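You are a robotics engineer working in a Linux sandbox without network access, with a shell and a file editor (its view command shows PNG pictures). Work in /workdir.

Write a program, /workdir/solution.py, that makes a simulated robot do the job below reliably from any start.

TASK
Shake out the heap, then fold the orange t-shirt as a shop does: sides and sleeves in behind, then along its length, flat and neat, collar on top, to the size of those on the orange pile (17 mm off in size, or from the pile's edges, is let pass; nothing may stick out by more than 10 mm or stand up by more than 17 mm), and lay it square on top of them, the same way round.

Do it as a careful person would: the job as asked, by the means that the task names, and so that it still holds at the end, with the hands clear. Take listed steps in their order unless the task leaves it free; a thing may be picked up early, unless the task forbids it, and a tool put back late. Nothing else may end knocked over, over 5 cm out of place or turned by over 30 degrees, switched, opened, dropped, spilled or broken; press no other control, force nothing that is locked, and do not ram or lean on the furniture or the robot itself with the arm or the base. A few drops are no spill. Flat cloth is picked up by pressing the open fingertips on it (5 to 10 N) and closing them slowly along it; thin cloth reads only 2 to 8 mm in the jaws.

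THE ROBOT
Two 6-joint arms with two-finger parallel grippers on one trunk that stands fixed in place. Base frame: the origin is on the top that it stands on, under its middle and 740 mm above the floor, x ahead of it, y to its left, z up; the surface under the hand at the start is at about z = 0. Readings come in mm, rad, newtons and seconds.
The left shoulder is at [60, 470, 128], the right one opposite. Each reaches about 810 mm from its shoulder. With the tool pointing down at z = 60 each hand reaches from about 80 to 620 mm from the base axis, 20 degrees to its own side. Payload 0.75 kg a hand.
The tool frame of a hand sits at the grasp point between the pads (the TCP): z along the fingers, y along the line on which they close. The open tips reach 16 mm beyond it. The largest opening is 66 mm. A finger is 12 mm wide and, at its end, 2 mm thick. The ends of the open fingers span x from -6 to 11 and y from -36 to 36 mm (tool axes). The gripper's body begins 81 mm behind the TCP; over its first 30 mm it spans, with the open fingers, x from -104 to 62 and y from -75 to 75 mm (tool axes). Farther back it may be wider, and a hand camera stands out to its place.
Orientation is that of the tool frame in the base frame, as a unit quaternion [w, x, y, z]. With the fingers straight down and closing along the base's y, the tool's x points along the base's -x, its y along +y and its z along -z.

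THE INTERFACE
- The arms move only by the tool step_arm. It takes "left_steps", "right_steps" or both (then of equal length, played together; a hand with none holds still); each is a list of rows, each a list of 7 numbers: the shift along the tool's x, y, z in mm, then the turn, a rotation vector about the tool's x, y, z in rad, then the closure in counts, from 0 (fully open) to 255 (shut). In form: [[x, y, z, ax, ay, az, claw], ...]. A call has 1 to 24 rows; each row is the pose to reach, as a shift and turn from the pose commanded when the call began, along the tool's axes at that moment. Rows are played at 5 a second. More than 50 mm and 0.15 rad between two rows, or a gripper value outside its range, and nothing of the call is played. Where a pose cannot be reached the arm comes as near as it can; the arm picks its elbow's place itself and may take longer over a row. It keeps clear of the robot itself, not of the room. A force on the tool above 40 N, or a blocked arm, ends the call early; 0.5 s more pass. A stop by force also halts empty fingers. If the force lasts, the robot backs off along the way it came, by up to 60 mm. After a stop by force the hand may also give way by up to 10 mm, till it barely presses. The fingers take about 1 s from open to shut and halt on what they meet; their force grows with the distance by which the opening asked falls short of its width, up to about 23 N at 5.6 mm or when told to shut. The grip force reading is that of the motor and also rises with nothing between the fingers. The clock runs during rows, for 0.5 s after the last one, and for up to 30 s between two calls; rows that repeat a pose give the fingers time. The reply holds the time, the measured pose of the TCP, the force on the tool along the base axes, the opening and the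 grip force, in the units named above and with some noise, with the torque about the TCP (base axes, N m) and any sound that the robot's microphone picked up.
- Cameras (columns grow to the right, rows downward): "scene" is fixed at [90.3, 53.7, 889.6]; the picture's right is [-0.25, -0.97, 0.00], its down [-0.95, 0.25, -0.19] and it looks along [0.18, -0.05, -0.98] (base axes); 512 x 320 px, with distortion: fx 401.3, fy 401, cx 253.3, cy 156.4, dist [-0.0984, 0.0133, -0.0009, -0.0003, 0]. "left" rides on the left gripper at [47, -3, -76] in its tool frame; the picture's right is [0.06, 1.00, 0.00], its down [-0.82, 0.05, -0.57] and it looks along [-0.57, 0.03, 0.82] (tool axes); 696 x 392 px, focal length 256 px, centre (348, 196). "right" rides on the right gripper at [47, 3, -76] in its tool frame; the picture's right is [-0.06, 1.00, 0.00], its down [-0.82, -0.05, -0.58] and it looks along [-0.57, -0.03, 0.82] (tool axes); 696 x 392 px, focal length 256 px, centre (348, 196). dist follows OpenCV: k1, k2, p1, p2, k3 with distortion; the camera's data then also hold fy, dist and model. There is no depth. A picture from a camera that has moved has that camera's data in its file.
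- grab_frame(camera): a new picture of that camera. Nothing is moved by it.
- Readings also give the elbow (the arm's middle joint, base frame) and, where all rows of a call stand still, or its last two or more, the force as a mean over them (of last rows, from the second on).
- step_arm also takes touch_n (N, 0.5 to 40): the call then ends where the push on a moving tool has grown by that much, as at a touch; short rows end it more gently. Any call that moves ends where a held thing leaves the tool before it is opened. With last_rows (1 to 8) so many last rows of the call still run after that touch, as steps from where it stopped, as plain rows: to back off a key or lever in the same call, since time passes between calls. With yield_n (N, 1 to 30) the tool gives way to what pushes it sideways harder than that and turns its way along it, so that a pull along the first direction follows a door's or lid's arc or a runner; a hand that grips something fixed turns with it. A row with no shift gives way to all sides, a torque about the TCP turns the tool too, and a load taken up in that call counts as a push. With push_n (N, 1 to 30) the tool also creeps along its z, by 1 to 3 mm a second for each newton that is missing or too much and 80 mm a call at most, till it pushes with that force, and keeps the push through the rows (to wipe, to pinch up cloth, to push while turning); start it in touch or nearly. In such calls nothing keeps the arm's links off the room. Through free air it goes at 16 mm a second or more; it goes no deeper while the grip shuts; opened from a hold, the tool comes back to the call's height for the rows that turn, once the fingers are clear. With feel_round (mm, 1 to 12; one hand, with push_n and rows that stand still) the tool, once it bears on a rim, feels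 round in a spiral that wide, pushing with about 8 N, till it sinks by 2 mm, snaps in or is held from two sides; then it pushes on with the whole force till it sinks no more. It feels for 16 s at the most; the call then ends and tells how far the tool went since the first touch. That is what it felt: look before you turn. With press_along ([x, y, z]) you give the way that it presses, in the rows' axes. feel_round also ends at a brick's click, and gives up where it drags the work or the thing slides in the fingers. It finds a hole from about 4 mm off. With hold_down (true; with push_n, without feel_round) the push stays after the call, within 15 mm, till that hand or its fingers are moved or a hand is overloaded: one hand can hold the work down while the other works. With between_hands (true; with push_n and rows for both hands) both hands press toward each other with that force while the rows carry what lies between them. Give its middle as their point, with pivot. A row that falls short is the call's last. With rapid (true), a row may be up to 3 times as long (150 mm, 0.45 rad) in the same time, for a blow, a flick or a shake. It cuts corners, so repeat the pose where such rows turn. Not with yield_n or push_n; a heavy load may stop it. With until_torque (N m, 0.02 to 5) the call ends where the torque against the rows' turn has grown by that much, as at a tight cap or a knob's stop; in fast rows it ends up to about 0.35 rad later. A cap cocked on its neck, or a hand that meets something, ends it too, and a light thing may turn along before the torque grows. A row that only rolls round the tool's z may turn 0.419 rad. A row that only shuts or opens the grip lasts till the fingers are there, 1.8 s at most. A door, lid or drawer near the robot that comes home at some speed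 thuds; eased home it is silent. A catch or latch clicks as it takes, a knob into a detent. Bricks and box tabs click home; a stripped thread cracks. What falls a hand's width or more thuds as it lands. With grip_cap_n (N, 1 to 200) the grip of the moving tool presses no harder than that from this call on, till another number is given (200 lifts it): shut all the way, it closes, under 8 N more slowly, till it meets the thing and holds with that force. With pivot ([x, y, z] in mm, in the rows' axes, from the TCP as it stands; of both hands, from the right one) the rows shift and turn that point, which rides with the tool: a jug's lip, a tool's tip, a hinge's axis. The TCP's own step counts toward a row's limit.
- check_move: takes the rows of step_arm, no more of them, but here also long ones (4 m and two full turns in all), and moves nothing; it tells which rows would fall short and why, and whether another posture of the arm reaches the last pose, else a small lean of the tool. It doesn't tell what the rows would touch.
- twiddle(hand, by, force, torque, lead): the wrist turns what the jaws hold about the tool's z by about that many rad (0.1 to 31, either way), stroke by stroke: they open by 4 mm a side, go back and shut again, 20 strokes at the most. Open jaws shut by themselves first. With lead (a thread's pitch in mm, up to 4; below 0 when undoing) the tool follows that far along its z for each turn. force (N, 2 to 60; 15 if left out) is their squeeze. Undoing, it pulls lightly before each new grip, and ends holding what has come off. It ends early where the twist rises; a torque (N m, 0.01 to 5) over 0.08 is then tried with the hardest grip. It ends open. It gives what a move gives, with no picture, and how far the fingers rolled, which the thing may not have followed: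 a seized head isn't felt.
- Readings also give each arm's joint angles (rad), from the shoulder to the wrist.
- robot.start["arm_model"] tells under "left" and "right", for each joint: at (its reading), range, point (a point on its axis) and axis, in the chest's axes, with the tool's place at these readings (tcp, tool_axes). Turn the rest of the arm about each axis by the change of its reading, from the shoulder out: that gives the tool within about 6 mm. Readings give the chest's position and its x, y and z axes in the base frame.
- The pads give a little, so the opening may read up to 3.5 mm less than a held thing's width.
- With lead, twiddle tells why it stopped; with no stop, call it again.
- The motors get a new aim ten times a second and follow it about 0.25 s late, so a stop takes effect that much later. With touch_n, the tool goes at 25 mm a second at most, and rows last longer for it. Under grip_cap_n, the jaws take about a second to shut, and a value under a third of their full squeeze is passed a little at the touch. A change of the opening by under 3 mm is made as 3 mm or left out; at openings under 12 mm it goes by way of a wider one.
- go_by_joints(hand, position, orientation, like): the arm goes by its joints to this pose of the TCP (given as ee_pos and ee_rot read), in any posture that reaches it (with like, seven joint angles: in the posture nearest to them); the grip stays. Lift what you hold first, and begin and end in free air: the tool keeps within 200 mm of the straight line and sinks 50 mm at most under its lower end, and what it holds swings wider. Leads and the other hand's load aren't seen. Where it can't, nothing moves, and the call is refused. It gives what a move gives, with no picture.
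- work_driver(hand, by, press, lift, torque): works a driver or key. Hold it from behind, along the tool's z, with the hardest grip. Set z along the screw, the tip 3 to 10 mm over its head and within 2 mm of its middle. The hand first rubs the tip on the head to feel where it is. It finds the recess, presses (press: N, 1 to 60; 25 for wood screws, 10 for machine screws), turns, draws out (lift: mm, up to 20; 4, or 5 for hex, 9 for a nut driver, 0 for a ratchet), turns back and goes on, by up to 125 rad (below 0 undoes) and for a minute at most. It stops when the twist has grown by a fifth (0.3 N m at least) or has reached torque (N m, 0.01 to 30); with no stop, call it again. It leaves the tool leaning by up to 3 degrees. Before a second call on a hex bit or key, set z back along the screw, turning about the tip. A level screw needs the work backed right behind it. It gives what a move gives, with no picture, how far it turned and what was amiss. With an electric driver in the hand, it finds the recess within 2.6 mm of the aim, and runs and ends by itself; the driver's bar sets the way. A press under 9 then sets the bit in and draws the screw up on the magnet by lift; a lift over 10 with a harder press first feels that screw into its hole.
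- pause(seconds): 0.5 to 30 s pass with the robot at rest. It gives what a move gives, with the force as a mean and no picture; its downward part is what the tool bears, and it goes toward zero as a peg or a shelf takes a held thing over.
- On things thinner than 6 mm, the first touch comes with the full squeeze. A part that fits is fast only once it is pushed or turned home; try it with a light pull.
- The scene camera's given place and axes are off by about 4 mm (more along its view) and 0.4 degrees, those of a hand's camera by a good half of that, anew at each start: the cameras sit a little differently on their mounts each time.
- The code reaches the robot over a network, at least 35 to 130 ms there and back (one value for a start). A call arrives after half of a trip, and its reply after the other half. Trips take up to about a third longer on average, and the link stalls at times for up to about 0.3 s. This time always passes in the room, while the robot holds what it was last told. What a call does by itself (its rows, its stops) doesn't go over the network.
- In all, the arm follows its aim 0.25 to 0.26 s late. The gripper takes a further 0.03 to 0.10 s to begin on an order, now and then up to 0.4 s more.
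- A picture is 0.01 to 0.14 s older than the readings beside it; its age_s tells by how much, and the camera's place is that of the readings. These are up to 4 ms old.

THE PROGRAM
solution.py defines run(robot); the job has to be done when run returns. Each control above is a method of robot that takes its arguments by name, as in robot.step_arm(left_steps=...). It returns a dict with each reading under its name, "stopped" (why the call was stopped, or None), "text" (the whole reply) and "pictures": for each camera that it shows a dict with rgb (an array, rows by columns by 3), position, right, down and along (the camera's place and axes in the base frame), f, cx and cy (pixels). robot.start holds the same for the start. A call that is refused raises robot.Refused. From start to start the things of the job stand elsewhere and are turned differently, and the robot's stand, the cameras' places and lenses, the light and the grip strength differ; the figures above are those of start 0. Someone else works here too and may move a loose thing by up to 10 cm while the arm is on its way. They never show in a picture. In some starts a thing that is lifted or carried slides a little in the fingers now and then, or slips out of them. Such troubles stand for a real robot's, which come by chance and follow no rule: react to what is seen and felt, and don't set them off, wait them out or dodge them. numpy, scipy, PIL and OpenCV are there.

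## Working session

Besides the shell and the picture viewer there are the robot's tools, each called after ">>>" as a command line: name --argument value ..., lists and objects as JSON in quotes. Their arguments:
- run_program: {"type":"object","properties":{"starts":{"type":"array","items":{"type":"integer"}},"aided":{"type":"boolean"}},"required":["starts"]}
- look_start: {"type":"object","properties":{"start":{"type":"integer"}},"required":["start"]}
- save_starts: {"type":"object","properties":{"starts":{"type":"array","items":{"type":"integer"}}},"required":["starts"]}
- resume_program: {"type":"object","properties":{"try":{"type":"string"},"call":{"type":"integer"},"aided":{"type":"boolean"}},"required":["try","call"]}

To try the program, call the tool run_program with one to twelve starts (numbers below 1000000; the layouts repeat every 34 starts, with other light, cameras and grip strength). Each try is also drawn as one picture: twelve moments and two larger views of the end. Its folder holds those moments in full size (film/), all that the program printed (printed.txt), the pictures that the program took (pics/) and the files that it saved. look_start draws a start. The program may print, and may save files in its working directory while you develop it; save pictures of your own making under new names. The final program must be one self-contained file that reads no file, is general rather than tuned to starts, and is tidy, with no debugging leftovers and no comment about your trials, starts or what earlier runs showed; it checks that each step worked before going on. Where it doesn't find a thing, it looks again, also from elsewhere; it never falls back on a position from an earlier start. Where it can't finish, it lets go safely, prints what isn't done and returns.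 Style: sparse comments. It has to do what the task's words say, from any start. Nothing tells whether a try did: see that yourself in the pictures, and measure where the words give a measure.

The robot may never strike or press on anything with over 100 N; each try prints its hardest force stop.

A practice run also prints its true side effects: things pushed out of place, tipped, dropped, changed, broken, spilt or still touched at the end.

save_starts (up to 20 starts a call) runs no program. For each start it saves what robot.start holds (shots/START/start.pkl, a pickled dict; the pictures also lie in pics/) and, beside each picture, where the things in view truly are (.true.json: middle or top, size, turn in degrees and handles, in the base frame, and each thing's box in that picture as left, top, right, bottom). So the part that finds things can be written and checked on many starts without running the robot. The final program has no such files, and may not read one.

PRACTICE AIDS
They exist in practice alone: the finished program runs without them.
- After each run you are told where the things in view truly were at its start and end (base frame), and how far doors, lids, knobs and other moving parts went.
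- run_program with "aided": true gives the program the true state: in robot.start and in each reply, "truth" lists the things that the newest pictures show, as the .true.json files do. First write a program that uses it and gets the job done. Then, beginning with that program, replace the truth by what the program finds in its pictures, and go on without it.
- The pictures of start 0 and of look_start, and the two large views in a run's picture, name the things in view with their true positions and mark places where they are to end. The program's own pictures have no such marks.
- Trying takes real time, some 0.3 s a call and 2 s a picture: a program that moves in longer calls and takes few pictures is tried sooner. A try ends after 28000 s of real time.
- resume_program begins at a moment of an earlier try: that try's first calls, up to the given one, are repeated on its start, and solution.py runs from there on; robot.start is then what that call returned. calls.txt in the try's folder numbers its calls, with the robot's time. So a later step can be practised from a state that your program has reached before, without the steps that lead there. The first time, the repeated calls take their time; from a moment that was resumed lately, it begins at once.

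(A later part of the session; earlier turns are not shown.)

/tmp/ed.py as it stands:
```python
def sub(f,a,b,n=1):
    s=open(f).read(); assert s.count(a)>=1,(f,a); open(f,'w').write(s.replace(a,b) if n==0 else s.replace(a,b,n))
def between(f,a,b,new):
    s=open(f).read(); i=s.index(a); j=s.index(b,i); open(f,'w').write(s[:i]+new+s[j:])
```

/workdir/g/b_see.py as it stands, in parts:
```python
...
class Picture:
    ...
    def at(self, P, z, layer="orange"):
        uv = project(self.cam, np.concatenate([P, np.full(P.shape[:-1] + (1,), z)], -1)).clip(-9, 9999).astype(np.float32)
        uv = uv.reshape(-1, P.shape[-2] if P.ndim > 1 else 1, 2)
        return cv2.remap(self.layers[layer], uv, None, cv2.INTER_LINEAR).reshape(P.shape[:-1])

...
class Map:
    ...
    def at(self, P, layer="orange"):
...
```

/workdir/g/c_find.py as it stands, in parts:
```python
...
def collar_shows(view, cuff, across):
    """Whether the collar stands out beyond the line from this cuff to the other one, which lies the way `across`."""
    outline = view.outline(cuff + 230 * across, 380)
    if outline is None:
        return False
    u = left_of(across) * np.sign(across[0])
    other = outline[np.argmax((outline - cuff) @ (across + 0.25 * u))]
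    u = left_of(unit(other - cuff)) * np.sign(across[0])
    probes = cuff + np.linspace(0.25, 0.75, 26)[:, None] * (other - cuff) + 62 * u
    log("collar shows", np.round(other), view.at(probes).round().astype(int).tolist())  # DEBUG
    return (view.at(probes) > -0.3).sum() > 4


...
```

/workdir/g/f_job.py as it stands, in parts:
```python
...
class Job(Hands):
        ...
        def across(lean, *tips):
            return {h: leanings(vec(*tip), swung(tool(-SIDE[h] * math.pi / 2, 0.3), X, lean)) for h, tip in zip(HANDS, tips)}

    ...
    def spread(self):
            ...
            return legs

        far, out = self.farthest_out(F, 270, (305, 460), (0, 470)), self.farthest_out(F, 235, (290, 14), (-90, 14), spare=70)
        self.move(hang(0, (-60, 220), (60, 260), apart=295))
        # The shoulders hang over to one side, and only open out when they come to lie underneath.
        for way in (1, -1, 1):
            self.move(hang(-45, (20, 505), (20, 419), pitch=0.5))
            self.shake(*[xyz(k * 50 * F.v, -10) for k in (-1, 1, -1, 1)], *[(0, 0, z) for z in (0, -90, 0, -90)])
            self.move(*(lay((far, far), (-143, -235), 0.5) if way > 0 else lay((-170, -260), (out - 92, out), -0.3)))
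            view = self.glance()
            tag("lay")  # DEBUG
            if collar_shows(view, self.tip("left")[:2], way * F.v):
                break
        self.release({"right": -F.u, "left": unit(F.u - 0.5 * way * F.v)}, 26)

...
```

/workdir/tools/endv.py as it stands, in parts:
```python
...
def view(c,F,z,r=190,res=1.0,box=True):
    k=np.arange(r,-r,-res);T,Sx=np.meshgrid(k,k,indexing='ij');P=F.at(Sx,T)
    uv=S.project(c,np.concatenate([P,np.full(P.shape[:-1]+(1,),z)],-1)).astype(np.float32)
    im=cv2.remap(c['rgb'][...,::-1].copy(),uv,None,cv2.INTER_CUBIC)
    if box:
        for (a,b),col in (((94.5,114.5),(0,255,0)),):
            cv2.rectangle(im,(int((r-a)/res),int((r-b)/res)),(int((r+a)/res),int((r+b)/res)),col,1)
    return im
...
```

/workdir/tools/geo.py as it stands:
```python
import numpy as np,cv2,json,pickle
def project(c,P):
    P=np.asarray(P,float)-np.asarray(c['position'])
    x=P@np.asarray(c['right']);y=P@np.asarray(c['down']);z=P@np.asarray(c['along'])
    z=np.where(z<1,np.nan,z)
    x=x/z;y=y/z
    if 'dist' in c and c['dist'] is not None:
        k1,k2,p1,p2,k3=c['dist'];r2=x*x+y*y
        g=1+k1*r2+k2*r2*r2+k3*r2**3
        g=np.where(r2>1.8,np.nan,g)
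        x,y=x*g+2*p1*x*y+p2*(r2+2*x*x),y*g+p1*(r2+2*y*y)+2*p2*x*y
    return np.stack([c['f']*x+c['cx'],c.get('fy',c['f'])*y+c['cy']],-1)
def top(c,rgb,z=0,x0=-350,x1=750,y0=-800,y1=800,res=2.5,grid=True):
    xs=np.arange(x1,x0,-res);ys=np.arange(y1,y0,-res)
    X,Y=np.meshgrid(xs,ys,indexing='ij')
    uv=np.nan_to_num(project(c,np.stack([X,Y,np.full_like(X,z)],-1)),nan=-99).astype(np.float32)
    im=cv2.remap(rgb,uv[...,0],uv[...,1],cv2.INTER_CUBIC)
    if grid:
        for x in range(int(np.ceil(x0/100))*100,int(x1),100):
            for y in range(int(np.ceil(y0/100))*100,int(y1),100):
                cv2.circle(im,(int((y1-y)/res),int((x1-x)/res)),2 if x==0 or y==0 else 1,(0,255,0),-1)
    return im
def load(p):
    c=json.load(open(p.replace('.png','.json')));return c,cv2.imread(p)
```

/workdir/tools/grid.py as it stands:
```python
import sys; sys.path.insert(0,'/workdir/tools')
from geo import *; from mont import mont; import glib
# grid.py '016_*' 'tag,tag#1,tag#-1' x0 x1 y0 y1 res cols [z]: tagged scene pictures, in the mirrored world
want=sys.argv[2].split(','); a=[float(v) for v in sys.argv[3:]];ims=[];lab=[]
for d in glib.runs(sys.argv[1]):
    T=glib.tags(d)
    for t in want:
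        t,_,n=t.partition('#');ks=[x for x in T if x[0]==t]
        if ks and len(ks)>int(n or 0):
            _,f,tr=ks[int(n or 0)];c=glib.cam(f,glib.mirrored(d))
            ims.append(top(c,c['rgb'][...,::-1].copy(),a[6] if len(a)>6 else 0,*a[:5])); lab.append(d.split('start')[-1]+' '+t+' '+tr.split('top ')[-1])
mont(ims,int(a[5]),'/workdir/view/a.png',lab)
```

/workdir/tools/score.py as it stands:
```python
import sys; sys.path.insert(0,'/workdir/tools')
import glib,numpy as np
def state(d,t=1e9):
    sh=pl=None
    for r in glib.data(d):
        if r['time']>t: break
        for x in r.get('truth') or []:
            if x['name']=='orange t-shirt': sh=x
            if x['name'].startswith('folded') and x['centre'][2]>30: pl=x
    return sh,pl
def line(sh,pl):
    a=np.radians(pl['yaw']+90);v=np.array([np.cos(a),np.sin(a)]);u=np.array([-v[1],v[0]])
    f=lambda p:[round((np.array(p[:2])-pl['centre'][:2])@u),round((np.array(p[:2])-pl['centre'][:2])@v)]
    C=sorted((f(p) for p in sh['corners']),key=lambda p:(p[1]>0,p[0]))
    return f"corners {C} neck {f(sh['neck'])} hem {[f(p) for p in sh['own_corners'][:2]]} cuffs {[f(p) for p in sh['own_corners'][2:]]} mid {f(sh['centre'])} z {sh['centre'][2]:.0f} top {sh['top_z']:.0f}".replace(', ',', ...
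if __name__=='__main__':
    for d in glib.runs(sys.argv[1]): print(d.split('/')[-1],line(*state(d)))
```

```bash
cd /workdir; rm -f g/z_variants.txt; cp g/c_find.py /tmp/c_find.bak; python3 - <<'E'
import sys; sys.path.insert(0,'tools')
from ed import *
sub('g/c_find.py','    return (view.at(probes) > -0.3).sum() > 4','    return across[0] < 0')
E
OMP_NUM_THREADS=1 python3 tools/fake3.py 0 1 2 4 5 7 12 21 22 26 28 32 | sed 's/\[ *[0-9. -]*\] [-0-9.]* c[0-9]* //g' | cut -c1-220; cp /tmp/c_find.bak g/c_find.py
```

```text
0 t=268 cpu=15.0 lim 646 pile [  99. -257.] ['strip 428 184 order 0 drag 250 cost 26', 'stack 230 181 [223.  72.] -2.89', 'tow run 70 lead 140 via [75  0] cost 69 strain 20', 'over [ -6. -16.  -6.  -7.]'] strains [6, 0, 
1 t=265 cpu=14.1 lim 562 pile [345. 298.] ['strip 429 185 order 0 drag 290 cost 26', 'stack 231 183 [223. 119.] -3.04', 'tow run 70 lead 140 via [-150  -75] cost 89 strain 62', 'over [ -5. -14.  -6.  -5.]'] strains [5, 0
      towing: right -25 row 13 [[324.0, 292.0, 130.0]]
2 t=265 cpu=14.6 lim 598 pile [  20. -252.] ['strip 428 186 order 0 drag 230 cost 24', 'stack 229 184 [232.  73.] -2.92', 'tow run 120 lead 140 via [ 75 -75] cost 50 strain 20', 'over [ -6. -16.  -5.  -7.]'] strains [4, 
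4 t=267 cpu=14.9 lim 550 pile [  -7. -217.] ['strip 427 184 order 0 drag 290 cost 25', 'stack 231 181 [222. 107.] -3.04', 'tow run 120 lead 80 via [ 0 75] cost 32 strain 0', 'over [ -6. -14.  -6.  -7.]'] strains [4, 0, 0
5 t=266 cpu=13.9 lim 552 pile [341. 236.] ['strip 427 184 order 0 drag 250 cost 29', 'stack 229 182 [244.   8.] -2.91', 'tow run 120 lead 80 via [-75   0] cost 50 strain 10', 'over [ -6. -14.  -6.  -5.]'] strains [6, 0, 
7 t=275 cpu=14.7 lim 504 pile [315. 154.] ['strip 428 184 order 0 drag 270 cost 32', 'stack 229 183 [222. -39.] -2.92', 'tow run 70 lead 80 via [-150    0] cost 85 strain 3', 'over [ -6. -13.  -6.  -6.]'] strains [7, 14,
      lay: right -25 row 9 [[158.0, -443.0, 470.0]]
12 t=267 cpu=14.1 lim 556 pile [321. 254.] ['strip 429 184 order 0 drag 230 cost 28', 'stack 230 184 [235.  45.] -2.97', 'tow run 120 lead 80 via [-225   75] cost 64 strain 14', 'over [ -6. -14.  -6.  -5.]'] strains [6, 
21 t=267 cpu=14.2 lim 554 pile [309. 376.] ['strip 430 183 order 0 drag 290 cost 25', 'stack 230 182 [224. 119.] -3.06', 'tow run 120 lead 80 via [-75 -75] cost 71 strain 31', 'over [ -6. -14.  -6.  -5.]'] strains [5, 0,
      folded: right -22 row 21 [[470.0, 106.0, 191.0]]
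22 t=273 cpu=14.7 lim 554 pile [331. 136.] ['strip 426 184 order 0 drag 270 cost 38', 'stack 229 183 [236. -38.] -2.91', 'tow run 70 lead 80 via [-150    0] cost 89 strain 2', 'over [ -6. -14.  -6.  -5.]'] strains [7, 1,
26 t=262 cpu=14.2 lim 650 pile [  33. -202.] ['strip 428 183 order 0 drag 250 cost 20', 'stack 231 180 [230.  80.] -2.7', 'tow run 70 lead 140 via [ 75 -75] cost 54 strain 5', 'over [ -6. -15.  -6.  -6.]'] strains [4, 0,
28 t=268 cpu=13.7 lim 548 pile [351. 392.] ['strip 428 183 order 0 drag 310 cost 21', 'stack 231 182 [192. 134.] -2.71', 'tow run 70 lead 140 via [ -75 -150] cost 77 strain 43', 'over [ -5. -14.  -5.  -6.]'] strains [4, 
      towing: right -32 row 12 [[272.0, 306.0, 130.0]]
      towing: right -48 row 2 [[302.0, 294.0, 130.0]]
      towing: right -46 row 3 [[321.0, 266.0, 123.0]]
      towing: right -6 row 1 [[397.0, 261.0, 66.0]]
      landed: right -5 row 0 [[400.0, 260.0, 72.0]]
32 t=276 cpu=14.8 lim 558 pile [351. 156.] ['strip 428 184 order 1 drag 210 cost 25', 'stack 231 182 [174.  -3.] 2.84', 'tow run 120 lead 140 via [-75   0] cost 64 strain 10', 'over [ -5. -13.  -6.  -5.]'] strains [7, 26
```

>>> save_starts --starts '[476,477,478,480,481,483,484,488,498,501,502,504]'

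```text
shots/476: start.pkl, pics/000_scene.true.json, pics/000_right.true.json, pics/000_left.true.json
shots/477: start.pkl, pics/000_scene.true.json, pics/000_right.true.json, pics/000_left.true.json
shots/478: start.pkl, pics/000_scene.true.json, pics/000_right.true.json, pics/000_left.true.json
shots/480: start.pkl, pics/000_scene.true.json, pics/000_right.true.json, pics/000_left.true.json
shots/481: start.pkl, pics/000_scene.true.json, pics/000_right.true.json, pics/000_left.true.json
shots/483: start.pkl, pics/000_scene.true.json, pics/000_right.true.json, pics/000_left.true.json
shots/484: start.pkl, pics/000_scene.true.json, pics/000_right.true.json, pics/000_left.true.json
shots/488: start.pkl, pics/000_scene.true.json, pics/000_right.true.json, pics/000_left.true.json
shots/498: start.pkl, pics/000_scene.true.json, pics/000_right.true.json, pics/000_left.true.json
shots/501: start.pkl, pics/000_scene.true.json, pics/000_right.true.json, pics/000_left.true.json
shots/502: start.pkl, pics/000_scene.true.json, pics/000_right.true.json, pics/000_left.true.json
shots/504: start.pkl, pics/000_scene.true.json, pics/000_right.true.json, pics/000_left.true.json
```

```bash
cd /workdir; sed -i 's/lay((-170, -260)/lay((-160, -260)/' g/f_job.py; python3 tools/variants.py "{476:dict(high=130,styles=['S0','F3','F2']),477:dict(high=290,styles=['F2','S0','S1']),478:dict(high=290,cuff=25,styles=['F3','S1','F4'],lag=0),480:dict(high=88,cuff=38,styles=['S0','F4','F2']),481:dict(high=170,cuff=25,flip=1.1,styles=['S1','F2','F3'],lag=0),483:dict(high=130,cuff=38,styles=['F4','S0','F3']),484:dict(high=170,arc=2.0,styles=['F2','S1','S0']),488:dict(high=290,cuff=25,arc=2.0,styles=['S0','F3','F4']),498:dict(high=88,cuff=25,styles=['F3','F2','S1']),501:dict(high=290,cuff=38,loft=0.6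,styles=['S1','S0','F2'],lag=0),502:dict(high=130,cuff=25,tuck=0.9,styles=['F4','F3','S0']),504:dict(high=230,apart=8,styles=['F2','F4','S1'])}"; OMP_NUM_THREADS=1 python3 tools/fake3.py 476 477 478 480 481 483 484 488 498 501 502 504 | sed 's/\[ *[0-9. -]*\] [-0-9.]* c[0-9]* //g' | cut -c1-170; python3 tools/build.py; rm -rf src/g_batch5; cp -r g src/g_batch5
```

```text
476 t=258 cpu=14.7 lim 646 pile [  99. -257.] ['strip 428 185 order 0 drag 250 cost 26', 'stack 230 181 [226.  71.] -2.91', 'tow run 70 lead 140 via [75  0] cost 68 strai
477 t=245 cpu=13.6 lim 542 pile [345. 298.] ['strip 429 184 order 0 drag 290 cost 25', 'stack 229 182 [223. 117.] -3.04', 'tow run 70 lead 140 via [-75 -75] cost 79 strai
478 t=251 cpu=14.3 lim 596 pile [  20. -252.] ['strip 428 184 order 0 drag 230 cost 24', 'stack 230 182 [230.  70.] -2.91', 'tow run 170 lead 80 via [75 75] cost 42 strai
480 t=257 cpu=15.0 lim 544 pile [  -7. -217.] ['strip 427 184 order 0 drag 250 cost 34', 'stack 230 183 [154.  39.] -2.9', 'tow run 170 lead 30 via [75  0] cost 51 strain
481 t=264 cpu=14.5 lim 546 pile [341. 236.] ['strip 427 184 order 0 drag 250 cost 28', 'stack 227 181 [244.  10.] -2.92', 'tow run 170 lead 30 via [-75   0] cost 49 strai
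483 t=275 cpu=14.7 lim 494 pile [315. 154.] ['strip 427 184 order 0 drag 270 cost 32', 'stack 226 182 [221. -38.] -2.91', 'tow run 70 lead 80 via [-150    0] cost 84 stra
484 t=282 cpu=14.9 lim 538 pile [ -40. -235.] ['    hidden [ 320. -233.]', '    hidden [ 320. -233.]', '    hidden [ 288. -240.]', 'strip 434 184 order 0 drag 270 cost 27
      dropped: right -4 row 1 [[405.0, -223.0, 495.0]]
      lay: right -4 row 1 [[405.0, -223.0, 495.0]]
488 t=264 cpu=14.3 lim 550 pile [321. 254.] ['strip 428 184 order 0 drag 210 cost 28', 'stack 229 183 [239.  21.] -2.97', 'tow run 120 lead 140 via [   0 -150] cost 64 st
498 t=272 cpu=14.6 lim 550 pile [331. 136.] ['strip 427 184 order 0 drag 270 cost 37', 'stack 229 182 [235. -40.] -2.91', 'tow run 70 lead 140 via [-150    0] cost 85 str
501 t=263 cpu=13.5 lim 544 pile [ -85. -200.] ['strip 429 183 order 0 drag 290 cost 28', 'stack 230 181 [162. 127.] -2.9', 'tow run 170 lead 80 via [0 0] cost 34 strain 1
      towing: right -6 row 1 [[-135.0, 89.0, 66.0]]
      landed: right -6 row 1 [[-135.0, 85.0, 67.0]]
502 t=251 cpu=14.2 lim 646 pile [  33. -202.] ['strip 428 183 order 0 drag 210 cost 25', 'stack 231 182 [251.  19.] -2.92', 'tow run 70 lead 140 via [75  0] cost 54 strai
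504 t=250 cpu=13.6 lim 556 pile [351. 392.] ['strip 427 184 order 0 drag 290 cost 20', 'stack 229 182 [229. 164.] -2.78', 'tow run 70 lead 80 via [   0 -150] cost 80 stra
      towing: right -29 row 3 [[341.0, 275.0, 143.0]]
      towing: right -28 row 4 [[398.0, 258.0, 69.0]]
```

>>> run_program --starts '[476,477,478,480,481,483,484,488,498,501,502,504]' --aided true

```text
start 476: the program ran to its end; ended at 282 s after 157 calls; force stops 0; side effects: none; picture: runs/026_start476/film.png
truly, at the start (base frame, mm): orange t-shirt middle [296.0, 53.0, 32.0], its own corners (two of the hem, then the upper outer ends) [[225.0, 17.0, 1.0], [288.0, 54.0, 1.0], [382.0, -17.0, 1.0], [214.0, 101.0, 1.0]], the middle of its top edge [382.0, 68.0, 5.0], 21% lying open; folded orange t-shirt middle [99.0, -257.0, 39.0], turned -95.0 degrees; folded orange t-shirt middle [109.0, -259.0, 18.0], turned -98.0 degrees; shirt board middle [96.0, -252.0, 4.0], turned -97.0 degrees
truly, at the end (base frame, mm): orange t-shirt middle [100.0, -250.0, 62.0], its own corners (two of the hem, then the upper outer ends) [[195.0, -205.0, 60.0], [170.0, -297.0, 57.0], [133.0, -320.0, 60.0], [158.0, -223.0, 58.0]], the middle of its top edge [212.0, -254.0, 49.0], 28% lying open; folded orange t-shirt middle [97.0, -257.0, 39.0], turned -95.0 degrees; folded orange t-shirt middle [109.0, -259.0, 18.0], turned -98.0 degrees; shirt board middle [96.0, -252.0, 4.0], turned -97.0 degrees

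start 477: the program ran to its end; ended at 91 s after 50 calls; force stops 0; side effects: none; picture: runs/026_start477/film.png
truly, at the start (base frame, mm): orange t-shirt middle [114.0, 34.0, 32.0], its own corners (two of the hem, then the upper outer ends) [[191.0, 16.0, 1.0], [119.0, 29.0, 1.0], [94.0, 143.0, 1.0], [145.0, -56.0, 1.0]], the middle of its top edge [39.0, 80.0, 5.0], 21% lying open; folded orange t-shirt middle [345.0, 298.0, 39.0], turned 71.0 degrees; folded orange t-shirt middle [335.0, 295.0, 18.0], turned 69.0 degrees; shirt board middle [346.0, 292.0, 4.0], turned 70.0 degrees
truly, at the end (base frame, mm): orange t-shirt middle [373.0, -289.0, 33.0], its own corners (two of the hem, then the upper outer ends) [[347.0, -322.0, 53.0], [317.0, -333.0, 7.0], [333.0, -245.0, 1.0], [413.0, -417.0, 5.0]], the middle of its top edge [412.0, -241.0, 5.0], 19% lying open; folded orange t-shirt middle [345.0, 298.0, 39.0], turned 71.0 degrees; folded orange t-shirt middle [335.0, 295.0, 18.0], turned 69.0 degrees; shirt board middle [346.0, 292.0, 4.0], turned 70.0 degrees
Trouble: an arm did not get where it should.
Trouble: the shirt slipped out of a hand.
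Not done: the shirt does not lie neatly folded on the pile.

start 478: the program ran to its end; ended at 290 s after 170 calls; force stops 0; side effects: none; picture: runs/026_start478/film.png
truly, at the start (base frame, mm): orange t-shirt middle [260.0, 128.0, 32.0], its own corners (two of the hem, then the upper outer ends) [[181.0, 114.0, 1.0], [252.0, 131.0, 1.0], [322.0, 36.0, 1.0], [195.0, 198.0, 1.0]], the middle of its top edge [346.0, 117.0, 5.0], 21% lying open
truly, at the end (base frame, mm): orange t-shirt middle [8.0, -229.0, 62.0], its own corners (two of the hem, then the upper outer ends) [[94.0, -182.0, 51.0], [77.0, -296.0, 55.0], [-21.0, -309.0, 66.0], [81.0, -242.0, 58.0]], the middle of its top edge [125.0, -233.0, 51.0], 27% lying open

start 480: the program ran to its end; ended at 310 s after 177 calls; force stops 0; side effects: none; picture: runs/026_start480/film.png
truly, at the start (base frame, mm): orange t-shirt middle [225.0, 64.0, 32.0], its own corners (two of the hem, then the upper outer ends) [[149.0, 87.0, 1.0], [220.0, 70.0, 1.0], [237.0, -47.0, 1.0], [200.0, 155.0, 1.0]], the middle of its top edge [296.0, 13.0, 5.0], 21% lying open; folded orange t-shirt middle [-7.0, -217.0, 39.0], turned -73.0 degrees; folded orange t-shirt middle [2.0, -206.0, 18.0], turned -75.0 degrees
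truly, at the end (base frame, mm): orange t-shirt middle [-21.0, -213.0, 62.0], its own corners (two of the hem, then the upper outer ends) [[17.0, -139.0, 55.0], [47.0, -250.0, 62.0], [44.0, -273.0, 64.0], [-33.0, -128.0, 62.0]], the middle of its top edge [97.0, -172.0, 39.0], 31% lying open

start 481: the program ran to its end; ended at 325 s after 171 calls; force stops 1, the hardest at 40 N; side effects: none; picture: runs/026_start481/film.png
truly, at the start (base frame, mm): orange t-shirt middle [167.0, -41.0, 32.0], its own corners (two of the hem, then the upper outer ends) [[244.0, -19.0, 1.0], [175.0, -43.0, 1.0], [98.0, 46.0, 1.0], [238.0, -104.0, 1.0]], the middle of its top edge [80.0, -36.0, 5.0], 21% lying open; folded orange t-shirt middle [341.0, 236.0, 39.0], turned 116.0 degrees; folded orange t-shirt middle [334.0, 231.0, 18.0], turned 113.0 degrees; shirt board middle [346.0, 233.0, 4.0], turned 114.0 degrees
truly, at the end (base frame, mm): orange t-shirt middle [303.0, -100.0, 12.0], its own corners (two of the hem, then the upper outer ends) [[360.0, -164.0, 10.0], [251.0, -164.0, 6.0], [207.0, -106.0, 14.0], [423.0, -80.0, 5.0]], the middle of its top edge [298.0, -233.0, 2.0], 34% lying open; folded orange t-shirt middle [341.0, 236.0, 39.0], turned 116.0 degrees; folded orange t-shirt middle [334.0, 231.0, 18.0], turned 113.0 degrees; shirt board middle [346.0, 233.0, 4.0], turned 114.0 degrees
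Trouble: a corner of the shirt is not to be seen.
Not done: the shirt does not lie neatly folded on the pile.

start 483: the program ran to its end; ended at 357 s after 198 calls; force stops 0; side effects: none; picture: runs/026_start483/film.png
truly, at the start (base frame, mm): orange t-shirt middle [65.0, -168.0, 32.0], its own corners (two of the hem, then the upper outer ends) [[143.0, -151.0, 1.0], [72.0, -170.0, 1.0], [0.0, -77.0, 1.0], [131.0, -235.0, 1.0]], the middle of its top edge [-22.0, -158.0, 5.0], 21% lying open; folded orange t-shirt middle [315.0, 154.0, 39.0], turned 83.0 degrees; folded orange t-shirt middle [305.0, 157.0, 18.0], turned 81.0 degrees; shirt board middle [317.0, 149.0, 4.0], turned 82.0 degrees
truly, at the end (base frame, mm): orange t-shirt middle [319.0, 143.0, 61.0], its own corners (two of the hem, then the upper outer ends) [[238.0, 133.0, 59.0], [314.0, 205.0, 55.0], [250.0, 220.0, 58.0], [298.0, 57.0, 49.0]], the middle of its top edge [186.0, 125.0, 41.0], 34% lying open; folded orange t-shirt middle [315.0, 154.0, 39.0], turned 83.0 degrees; folded orange t-shirt middle [305.0, 157.0, 18.0], turned 81.0 degrees

start 484: the program ran to its end; ended at 201 s after 103 calls; force stops 0; side effects: none; picture: runs/026_start484/film.png
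truly, at the start (base frame, mm): orange t-shirt middle [235.0, 5.0, 32.0], its own corners (two of the hem, then the upper outer ends) [[155.0, 9.0, 1.0], [228.0, 9.0, 1.0], [274.0, -99.0, 1.0], [188.0, 87.0, 1.0]], the middle of its top edge [316.0, -26.0, 5.0], 21% lying open
truly, at the end (base frame, mm): orange t-shirt middle [241.0, 105.0, 11.0], its own corners (two of the hem, then the upper outer ends) [[217.0, 324.0, 2.0], [286.0, 216.0, 13.0], [111.0, -51.0, 10.0], [426.0, 127.0, 1.0]], the middle of its top edge [233.0, -46.0, 2.0], 48% lying open
Trouble: the hem is not to be seen.
Not done: the shirt does not lie neatly folded on the pile.

start 488: the program ran to its end; ended at 324 s after 178 calls; force stops 0; side effects: none; picture: runs/026_start488/film.png
truly, at the start (base frame, mm): orange t-shirt middle [171.0, -88.0, 32.0], its own corners (two of the hem, then the upper outer ends) [[251.0, -87.0, 1.0], [177.0, -92.0, 1.0], [126.0, 13.0, 1.0], [223.0, -168.0, 1.0]], the middle of its top edge [87.0, -62.0, 5.0], 21% lying open; folded orange t-shirt middle [321.0, 254.0, 39.0], turned 95.0 degrees; folded orange t-shirt middle [309.0, 246.0, 18.0], turned 93.0 degrees; shirt board middle [325.0, 249.0, 4.0], turned 94.0 degrees
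truly, at the end (base frame, mm): orange t-shirt middle [340.0, 224.0, 56.0], its own corners (two of the hem, then the upper outer ends) [[248.0, 257.0, 57.0], [316.0, 117.0, 10.0], [273.0, 160.0, 57.0], [311.0, 207.0, 59.0]], the middle of its top edge [226.0, 218.0, 51.0], 30% lying open; folded orange t-shirt middle [321.0, 254.0, 39.0], turned 95.0 degrees; folded orange t-shirt middle [309.0, 246.0, 18.0], turned 93.0 degrees; shirt board middle [325.0, 249.0, 4.0], turned 94.0 degrees

start 498: the program ran to its end; ended at 374 s after 194 calls; force stops 0; side effects: none; picture: runs/026_start498/film.png
truly, at the start (base frame, mm): orange t-shirt middle [110.0, -161.0, 32.0], its own corners (two of the hem, then the upper outer ends) [[186.0, -184.0, 1.0], [115.0, -166.0, 1.0], [99.0, -50.0, 1.0], [135.0, -252.0, 1.0]], the middle of its top edge [39.0, -110.0, 5.0], 21% lying open; folded orange t-shirt middle [331.0, 136.0, 39.0], turned 77.0 degrees
truly, at the end (base frame, mm): orange t-shirt middle [303.0, 111.0, 55.0], its own corners (two of the hem, then the upper outer ends) [[360.0, 56.0, 58.0], [361.0, 178.0, 54.0], [203.0, 104.0, 33.0], [196.0, 34.0, 1.0]], the middle of its top edge [251.0, 137.0, 64.0], 35% lying open

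start 501: the program ran to its end; ended at 254 s after 140 calls; force stops 0; side effects: none; picture: runs/026_start501/film.png
truly, at the start (base frame, mm): orange t-shirt middle [206.0, 87.0, 32.0], its own corners (two of the hem, then the upper outer ends) [[129.0, 67.0, 1.0], [199.0, 88.0, 1.0], [274.0, -1.0, 1.0], [137.0, 152.0, 1.0]], the middle of its top edge [293.0, 81.0, 5.0], 21% lying open
truly, at the end (base frame, mm): orange t-shirt middle [-100.0, -181.0, 55.0], its own corners (two of the hem, then the upper outer ends) [[-30.0, -118.0, 58.0], [-20.0, -220.0, 60.0], [-75.0, -304.0, 54.0], [-102.0, -100.0, 24.0]], the middle of its top edge [23.0, -156.0, 52.0], 31% lying open

start 502: the program ran to its end; ended at 303 s after 167 calls; force stops 1, the hardest at 47 N; side effects: none; picture: runs/026_start502/film.png
truly, at the start (base frame, mm): orange t-shirt middle [283.0, 175.0, 32.0], its own corners (two of the hem, then the upper outer ends) [[205.0, 194.0, 1.0], [277.0, 180.0, 1.0], [301.0, 65.0, 1.0], [252.0, 265.0, 1.0]], the middle of its top edge [356.0, 129.0, 5.0], 21% lying open
truly, at the end (base frame, mm): orange t-shirt middle [22.0, -183.0, 63.0], its own corners (two of the hem, then the upper outer ends) [[103.0, -147.0, 58.0], [73.0, -201.0, 57.0], [79.0, -212.0, 62.0], [7.0, -102.0, 54.0]], the middle of its top edge [144.0, -183.0, 51.0], 29% lying open

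start 504: the program ran to its end; ended at 240 s after 129 calls; force stops 0; side effects: none; picture: runs/026_start504/film.png
truly, at the start (base frame, mm): orange t-shirt middle [91.0, 105.0, 32.0], its own corners (two of the hem, then the upper outer ends) [[170.0, 105.0, 1.0], [97.0, 101.0, 1.0], [46.0, 207.0, 1.0], [142.0, 25.0, 1.0]], the middle of its top edge [8.0, 132.0, 5.0], 21% lying open; folded orange t-shirt middle [351.0, 392.0, 39.0], turned 96.0 degrees; folded orange t-shirt middle [339.0, 384.0, 18.0], turned 93.0 degrees; shirt board middle [354.0, 388.0, 4.0], turned 95.0 degrees
truly, at the end (base frame, mm): orange t-shirt middle [269.0, -63.0, 13.0], its own corners (two of the hem, then the upper outer ends) [[364.0, -230.0, 13.0], [316.0, -265.0, 8.0], [339.0, 45.0, 5.0], [120.0, -2.0, 7.0]], the middle of its top edge [260.0, 9.0, 11.0], 40% lying open; folded orange t-shirt middle [351.0, 392.0, 39.0], turned 96.0 degrees; folded orange t-shirt middle [339.0, 384.0, 18.0], turned 93.0 degrees; shirt board middle [354.0, 388.0, 4.0], turned 95.0 degrees
Trouble: the hem is not to be seen.
Not done: the shirt does not lie neatly folded on the pile.
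```

```bash
cd /workdir; python3 tools/score.py '026_*'; for d in runs/026_*; do echo "== $d $(grep -m1 '^room' $d/log.txt)"; grep -E '^LAY|^fit|^neckline|^line|^apart|TROUBLE|^collar shows|^strip|^stack|^over' $d/log.txt | sed 's/collar shows.*/CS/' | tr '\n' ';' | sed 's/  */ /g' | cut -c1-1100; echo; done; python3 tools/grid.py '026_*' 'lay#0,lay#1,flat#0' -40 660 -560 260 3.0 7
```

```text
026_start476 corners [[-69,-97],[98,-96],[-87,104],[101,106]] neck [13,114] hem [[60,93],[-33,76]] cuffs [[-60,41],[39,58]] mid [7,2] z 62 top 82
026_start477 corners [[467,-153],[481,-274],[615,-147],[665,-292]] neck [488,-239] hem [[586,-204],[606,-179]] cuffs [[517,-165],[654,-297]] mid [546,-218] z 33 top 96
026_start478 corners [[-43,-108],[93,-99],[-56,102],[116,94]] neck [21,110] hem [[70,76],[-45,65]] cuffs [[-63,-32],[9,67]] mid [19,-7] z 62 top 94
026_start480 corners [[-81,-98],[88,-117],[-58,122],[105,105]] neck [12,123] hem [[67,56],[-48,52]] cuffs [[-69,43],[92,11]] mid [7,-2] z 62 top 87
026_start481 corners [[156,225],[237,59],[364,312],[422,158]] neck [403,244] hem [[368,158],[320,256]] cuffs [[249,270],[320,65]] mid [285,181] z 12 top 38
026_start483 corners [[-82,-124],[103,-94],[-117,77],[110,107]] neck [45,125] hem [[30,74],[-50,7]] cuffs [[-58,73],[98,5]] mid [10,-5] z 61 top 85
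026_start484 corners [[126,161],[179,113],[366,449],[572,220]] neck [183,252] hem [[553,236],[445,305]] cuffs [[178,130],[356,445]] mid [334,260] z 11 top 37
026_start488 corners [[-72,-108],[106,-121],[-54,104],[148,61]] neck [28,98] hem [[-9,72],[136,17]] cuffs [[89,56],[46,14]] mid [32,-16] z 56 top 82
026_start498 corners [[-74,-95],[101,-110],[-51,147],[179,122]] neck [22,88] hem [[70,-39],[-48,-6]] cuffs [[67,125],[136,113]] mid [33,31] z 55 top 98
026_start501 corners [[-48,-115],[118,-119],[-44,95],[139,88]] neck [51,109] hem [[93,59],[-9,60]] cuffs [[-88,-2],[117,-11]] mid [37,-16] z 55 top 91
026_start502 corners [[-68,-100],[87,-119],[-74,97],[115,75]] neck [24,110] hem [[57,66],[1,40]] cuffs [[-10,47],[95,-33]] mid [15,-12] z 63 top 88
026_start504 corners [[614,-17],[292,158],[379,277],[660,128]] neck [371,131] hem [[620,52],[650,103]] cuffs [[344,48],[368,271]] mid [444,129] z 13 top 43
== runs/026_start476 room 646.0 True mirrored True
CS;CS;fit 0.58 [ 330. -343.] -0.04;neckline 0.0;line [[17.0, 92.0], [397.0, 76.0], [415.0, 38.0]] length 380;LAY S0 far 280 [184, 200, 213, 298, 284, 180] fit 0.81;LAY F3 far 255 [186, 199, 213, 222, 223, 178] fit 0.73;LAY F2 far 255 [184, 200, 213, 224, 224, 188] fit 0.72;LAY S0 far 280 [186, 201, 213, 309, 289, 186] fit 0.82;apart 370;fit 0.87 [ 272. -343.] 0.05;neckline 0.0;line [[-1.0, 93.0], [417.0, 61.0], [432.0, 22.0]] length 419;LAY S0 far 280 [242, 242, 238, 281, 290, 298] fit 0.87;apart 401;fit 0.86 [ 346. -309.] 0.31;neckline 0.0;strip 439 181 order 0 drag 210 cost 27;stack 227 193 [257. 83.] -2.95;over [ 4. 1. 9. -6.];

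== runs/026_start477 room 542.0 False mirrored False
TROUBLE an arm did not get where it should;TROUBLE the shirt slipped out of a hand;

== runs/026_start478 room 596.0 True mirrored True
CS;fit 0.6 [ 303. -362.] -0.1;neckline 0.048;line [[45.0, 58.0], [416.0, 82.0], [438.0, 46.0]] length 372;LAY F3 far 225 [179, 200, 211, 212, 213, 158] fit 0.59;LAY S1 far 245 [182, 204, 259, 278, 264, 163] fit 0.69;LAY F4 far 225 [183, 206, 220, 232, 234, 165] fit 0.61;LAY S1 far 245 [188, 209, 256, 278, 272, 166] fit 0.71;apart 357;fit 0.79 [ 250. -328.] -0.01;neckline 0.0;line [[1.0, 92.0], [411.0, 60.0], [425.0, 21.0]] length 411;LAY S1 far 245 [243, 244, 244, 303, 315, 274] fit 0.91;apart 386;fit 0.91 [ 320. -292.] 0.23;neckline 0.0434;line [[-2.0, 94.0], [417.0, 72.0], [435.0, 35.0]] length 420;LAY S1 far 245 [234, 236, 237, 280, 283, 256] fit 0.9;apart 394;fit 0.89 [ 312. -295.] 0.23;neckline 0.0058;strip 437 168 order 0 drag 230 cost 27;stack 235 174 [238. 120.] -2.92;over [-6. -3. 20. 3.];

== runs/026_start480 room 542.0 True mirrored True
CS;fit 0.61 [ 222. -403.] -0.1;neckline 0.0444;line [[63.0, 90.0], [414.0, 91.0], [432.0, 53.0]] length 351;LAY S0 far 240 [196, 215, 219, 299, 288, 177] fit 0.68;LAY F4 far 220 [218, 223, 226, 234, 235, 185] fit 0.67;LAY F2 far 220 [225, 228, 230, 227, 226, 211] fit 0.65;LAY S0 far 240 [215, 223, 229, 291, 302, 0] fit 0.73;apart 348;fit 0.77 [ 238. -356.] 0.08;neckline 0.0;line [[0.0, 93.0], [390.0, 78.0], [397.0, 36.0]] length 390;LAY S0 far 240 [232, 230, 227, 306, 302, 222] fit 0.88;apart 379;fit 0.89 [ 270. -359.] 0.18;neckline 0.0073;line [[4.0, 95.0], [410.0, 90.0], [429.0, 53.0]] length 406;LAY S0 far 240 [211, 214, 212, 238, 253, 230] fit 0.81;apart 394;fit 0.82 [ 256. -348.] 0.22;neckline 0.0;strip 426 179 order 0 drag 230 cost 37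;stack 252 198 [232. 66.] -3.03;over [ 3. 4. 14. 14.];

== runs/026_start481 room 546.0 False mirrored False
CS;CS;CS;fit 0.68 [ 265. -388.] -0.12;neckline 0.03;line [[-0.0, 99.0], [347.0, 125.0], [342.0, 83.0]] length 348;LAY S1 far 235 [192, 212, 227, 299, 273, 0] fit 0.69;LAY F2 far 235 [192, 208, 211, 207, 204, 0] fit 0.57;LAY F3 far 235 [194, 210, 211, 208, 207, 0] fit 0.56;LAY S1 far 235 [194, 216, 234, 282, 277, 0] fit 0.65;apart 328;fit 0.66 [ 269. -386.] -0.05;neckline 0.0;line [[-0.0, 93.0], [365.0, 126.0], [362.0, 84.0]] length 367;LAY S1 far 235 [240, 254, 266, 306, 304, 258] fit 0.81;apart 350;fit 0.81 [ 326. -386.] 0.09;neckline 0.0;line [[0.0, 90.0], [408.0, 96.0], [422.0, 57.0]] length 408;LAY S1 far 235 [229, 235, 235, 290, 300, 262] fit 0.85;apart 378;fit 0.84 [ 319. -371.] 0.2;neckline 0.0434;line [[2.0, 90.0], [408.0, 79.0], [427.0, 42.0]] length 407;LAY S1 far 235 [234, 235, 239, 280, 282, 260] fit 0.86;apart 377;fit 0.86 [ 320. -373.] 0.21;neckline 0.0077;strip 419 183 order 0 drag 230 cost 34;stack 250 229 [340. 6.] 2.91;TROUBLE a corner of the shirt is not to be seen;

== runs/026_start483 room 494.0 False mirrored False
CS;fit 0.5 [ 314. -455.] 0.39;neckline 0.0;line [[2.0, 97.0], [276.0, 98.0], [285.0, 56.0]] length 274;LAY F4 far 210 [209, 210, 195, 0, 0, 0] fit 0.53;LAY S0 far 210 [203, 212, 228, 0, 0, 0] fit 0.62;LAY F3 far 210 [177, 187, 188, 0, 0, 0] fit 0.57;LAY S0 far 210 [199, 210, 210, 245, 0, 0] fit 0.63;apart 249;fit 0.64 [ 258. -438.] 0.2;neckline 0.0;line [[-0.0, 96.0], [298.0, 124.0], [297.0, 83.0]] length 299;LAY S0 far 210 [226, 237, 274, 282, 0, 0] fit 0.61;apart 283;fit 0.59 [ 274. -449.] 0.09;neckline 0.0221;line [[-1.0, 97.0], [345.0, 124.0], [339.0, 83.0]] length 346;LAY S0 far 210 [202, 218, 218, 284, 272, 0] fit 0.61;apart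 327;fit 0.63 [ 262. -440.] 0.23;neckline 0.0;line [[-3.0, 87.0], [366.0, 121.0], [374.0, 80.0]] length 371;LAY S0 far 210 [221, 240, 282, 280, 268, 0] fit 0.77;apart 349;fit 0.77 [ 277. -470.] 0.12;neckline 0.0;strip 422 193 order 0 drag 250 cost 32;stack 237 211 [195. -38.] -2.94;over [24. 8. 19. 15.];

== runs/026_start484 room 538.0 True mirrored True
CS;CS;fit 0.61 [ 292. -280.] 0.04;neckline 0.0;line [[11.0, 90.0], [386.0, 126.0], [385.0, 84.0]] length 377;LAY F2 far 200 [0, 254, 217, 202, 202, 202] fit 0.59;LAY S1 far 220 [0, 263, 268, 282, 284, 182] fit 0.48;LAY S0 far 220 [0, 262, 292, 297, 280, 165] fit 0.42;LAY S1 far 220 [0, 266, 267, 278, 280, 184] fit 0.48;apart 357;fit 0.47 [ 374. -300.] 0.82;neckline 0.0;line [[10.0, 68.0], [399.0, 113.0], [420.0, 77.0]] length 392;LAY S1 far 220 [0, 258, 235, 190, 175, 0] fit 0.54;apart 379;fit 0.56 [ 319. -242.] 0.73;neckline 0.0;TROUBLE the hem is not to be seen;

== runs/026_start488 room 550.0 False mirrored False
CS;CS;CS;fit 0.61 [ 368. -387.] 0.26;neckline 0.0876;line [[-0.0, 96.0], [305.0, 123.0], [309.0, 80.0]] length 307;LAY S0 far 245 [229, 246, 260, 334, 221, 0] fit 0.6;LAY F3 far 245 [220, 212, 206, 200, 198, 0] fit 0.56;LAY F4 far 245 [244, 242, 225, 213, 209, 0] fit 0.54;LAY S0 far 245 [246, 257, 268, 342, 314, 0] fit 0.65;apart 292;fit 0.65 [ 327. -357.] 0.08;neckline 0.0022;line [[2.0, 90.0], [337.0, 123.0], [336.0, 81.0]] length 336;LAY S0 far 245 [232, 239, 247, 316, 302, 0] fit 0.85;apart 321;fit 0.87 [ 320. -378.] 0.14;neckline 0.0;line [[1.0, 94.0], [403.0, 89.0], [427.0, 54.0]] length 402;LAY S0 far 245 [222, 224, 223, 271, 286, 260] fit 0.81;apart 378;fit 0.81 [ 313. -343.] 0.25;neckline 0.0199;strip 427 185 order 0 drag 230 cost 25;stack 222 198 [263. 43.] -3.0;over [38. -1. -9. 9.];

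== runs/026_start498 room 550.0 False mirrored False
CS;CS;CS;fit 0.67 [ 328. -468.] 0.22;neckline 0.0;line [[-0.0, 97.0], [328.0, 126.0], [327.0, 84.0]] length 329;LAY F3 far 260 [220, 212, 202, 192, 184, 0] fit 0.58;LAY F2 far 260 [180, 193, 199, 200, 200, 0] fit 0.59;LAY S1 far 260 [241, 253, 258, 267, 234, 0] fit 0.61;apart 315;fit 0.61 [ 322. -442.] 0.1;neckline 0.0;line [[-0.0, 94.0], [311.0, 113.0], [316.0, 71.0]] length 312;LAY S1 far 260 [245, 248, 249, 298, 302, 0] fit 0.68;apart 303;fit 0.68 [ 327. -439.] 0.2;neckline 0.0193;line [[-1.0, 93.0], [339.0, 125.0], [334.0, 82.0]] length 342;LAY S1 far 260 [244, 242, 234, 292, 303, 0] fit 0.64;apart 339;fit 0.64 [ 327. -429.] 0.25;neckline 0.0;line [[1.0, 99.0], [332.0, 69.0], [336.0, 26.0]] length 332;LAY S1 far 260 [180, 229, 212, 195, 201, 238] fit 0.7;apart 328;fit 0.7 [ 324. -420.] 0.43;neckline 0.0;strip 356 174 order 0 drag 250 cost 32;stack 250 174 [ 148. -115.] -3.04;over [67. 27. -4. 13.];

== runs/026_start501 room 544.0 True mirrored True
CS;fit 0.6 [ 115. -300.] -0.46;neckline 0.0526;line [[45.0, 64.0], [416.0, 83.0], [436.0, 46.0]] length 372;LAY S1 far 245 [224, 231, 234, 300, 308, 209] fit 0.82;LAY S0 far 245 [211, 227, 232, 312, 307, 208] fit 0.74;LAY F2 far 225 [204, 211, 216, 213, 211, 206] fit 0.72;LAY S1 far 245 [226, 235, 240, 298, 303, 226] fit 0.84;apart 367;fit 0.86 [ 252. -319.] 0.17;neckline 0.0;strip 436 178 order 0 drag 310 cost 29;stack 236 191 [175. 157.] -2.91;over [ 6. -1. 37. 7.];

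== runs/026_start502 room 646.0 True mirrored True
CS;fit 0.6 [ 402. -380.] 0.19;neckline 0.0437;line [[73.0, 90.0], [416.0, 87.0], [435.0, 50.0]] length 343;LAY F4 far 260 [243, 243, 238, 228, 226, 213] fit 0.68;LAY F3 far 260 [229, 231, 226, 219, 216, 209] fit 0.68;LAY S0 far 280 [242, 243, 237, 280, 292, 235] fit 0.82;apart 346;fit 0.83 [ 337. -361.] 0.27;neckline 0.0;line [[1.0, 93.0], [411.0, 63.0], [424.0, 22.0]] length 411;LAY S0 far 280 [230, 226, 217, 264, 279, 215] fit 0.87;apart 403;fit 0.86 [ 336. -370.] 0.36;neckline 0.0;line [[2.0, 93.0], [409.0, 80.0], [431.0, 45.0]] length 408;LAY S0 far 280 [235, 227, 219, 235, 248, 224] fit 0.86;apart 401;fit 0.83 [ 338. -356.] 0.42;neckline 0.0;strip 430 169 order 0 drag 230 cost 34;stack 238 182 [229. 39.] -2.95;over [-12. -0. 23. 6.];

== runs/026_start504 room 556.0 False mirrored False
CS;CS;CS;fit 0.63 [ 285. -279.] 0.0;neckline 0.0;line [[4.0, 99.0], [331.0, 126.0], [329.0, 84.0]] length 327;LAY F2 far 205 [204, 201, 190, 177, 169, 0] fit 0.59;LAY F4 far 205 [247, 241, 218, 202, 170, 0] fit 0.55;LAY S1 far 205 [251, 248, 246, 246, 0, 0] fit 0.62;apart 323;fit 0.62 [ 397. -257.] 0.35;neckline 0.0012;line [[-1.0, 99.0], [315.0, 62.0], [325.0, 21.0]] length 317;LAY S1 far 205 [168, 222, 189, 157, 171, 192] fit 0.7;apart 308;fit 0.7 [ 389. -230.] 0.72;neckline 0.0;line [[1.0, 97.0], [342.0, 99.0], [343.0, 56.0]] length 341;LAY S1 far 205 [241, 228, 202, 235, 240, 0] fit 0.55;apart 323;fit 0.56 [ 395. -238.] 0.63;neckline 0.0271;line [[1.0, 96.0], [325.0, 69.0], [348.0, 34.0]] length 325;LAY S1 far 205 [145, 136, 0, 153, 125, 0] fit 0.54;apart 308;fit 0.58 [ 301. -288.] 0.44;neckline 0.0;TROUBLE the hem is not to be seen;
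```

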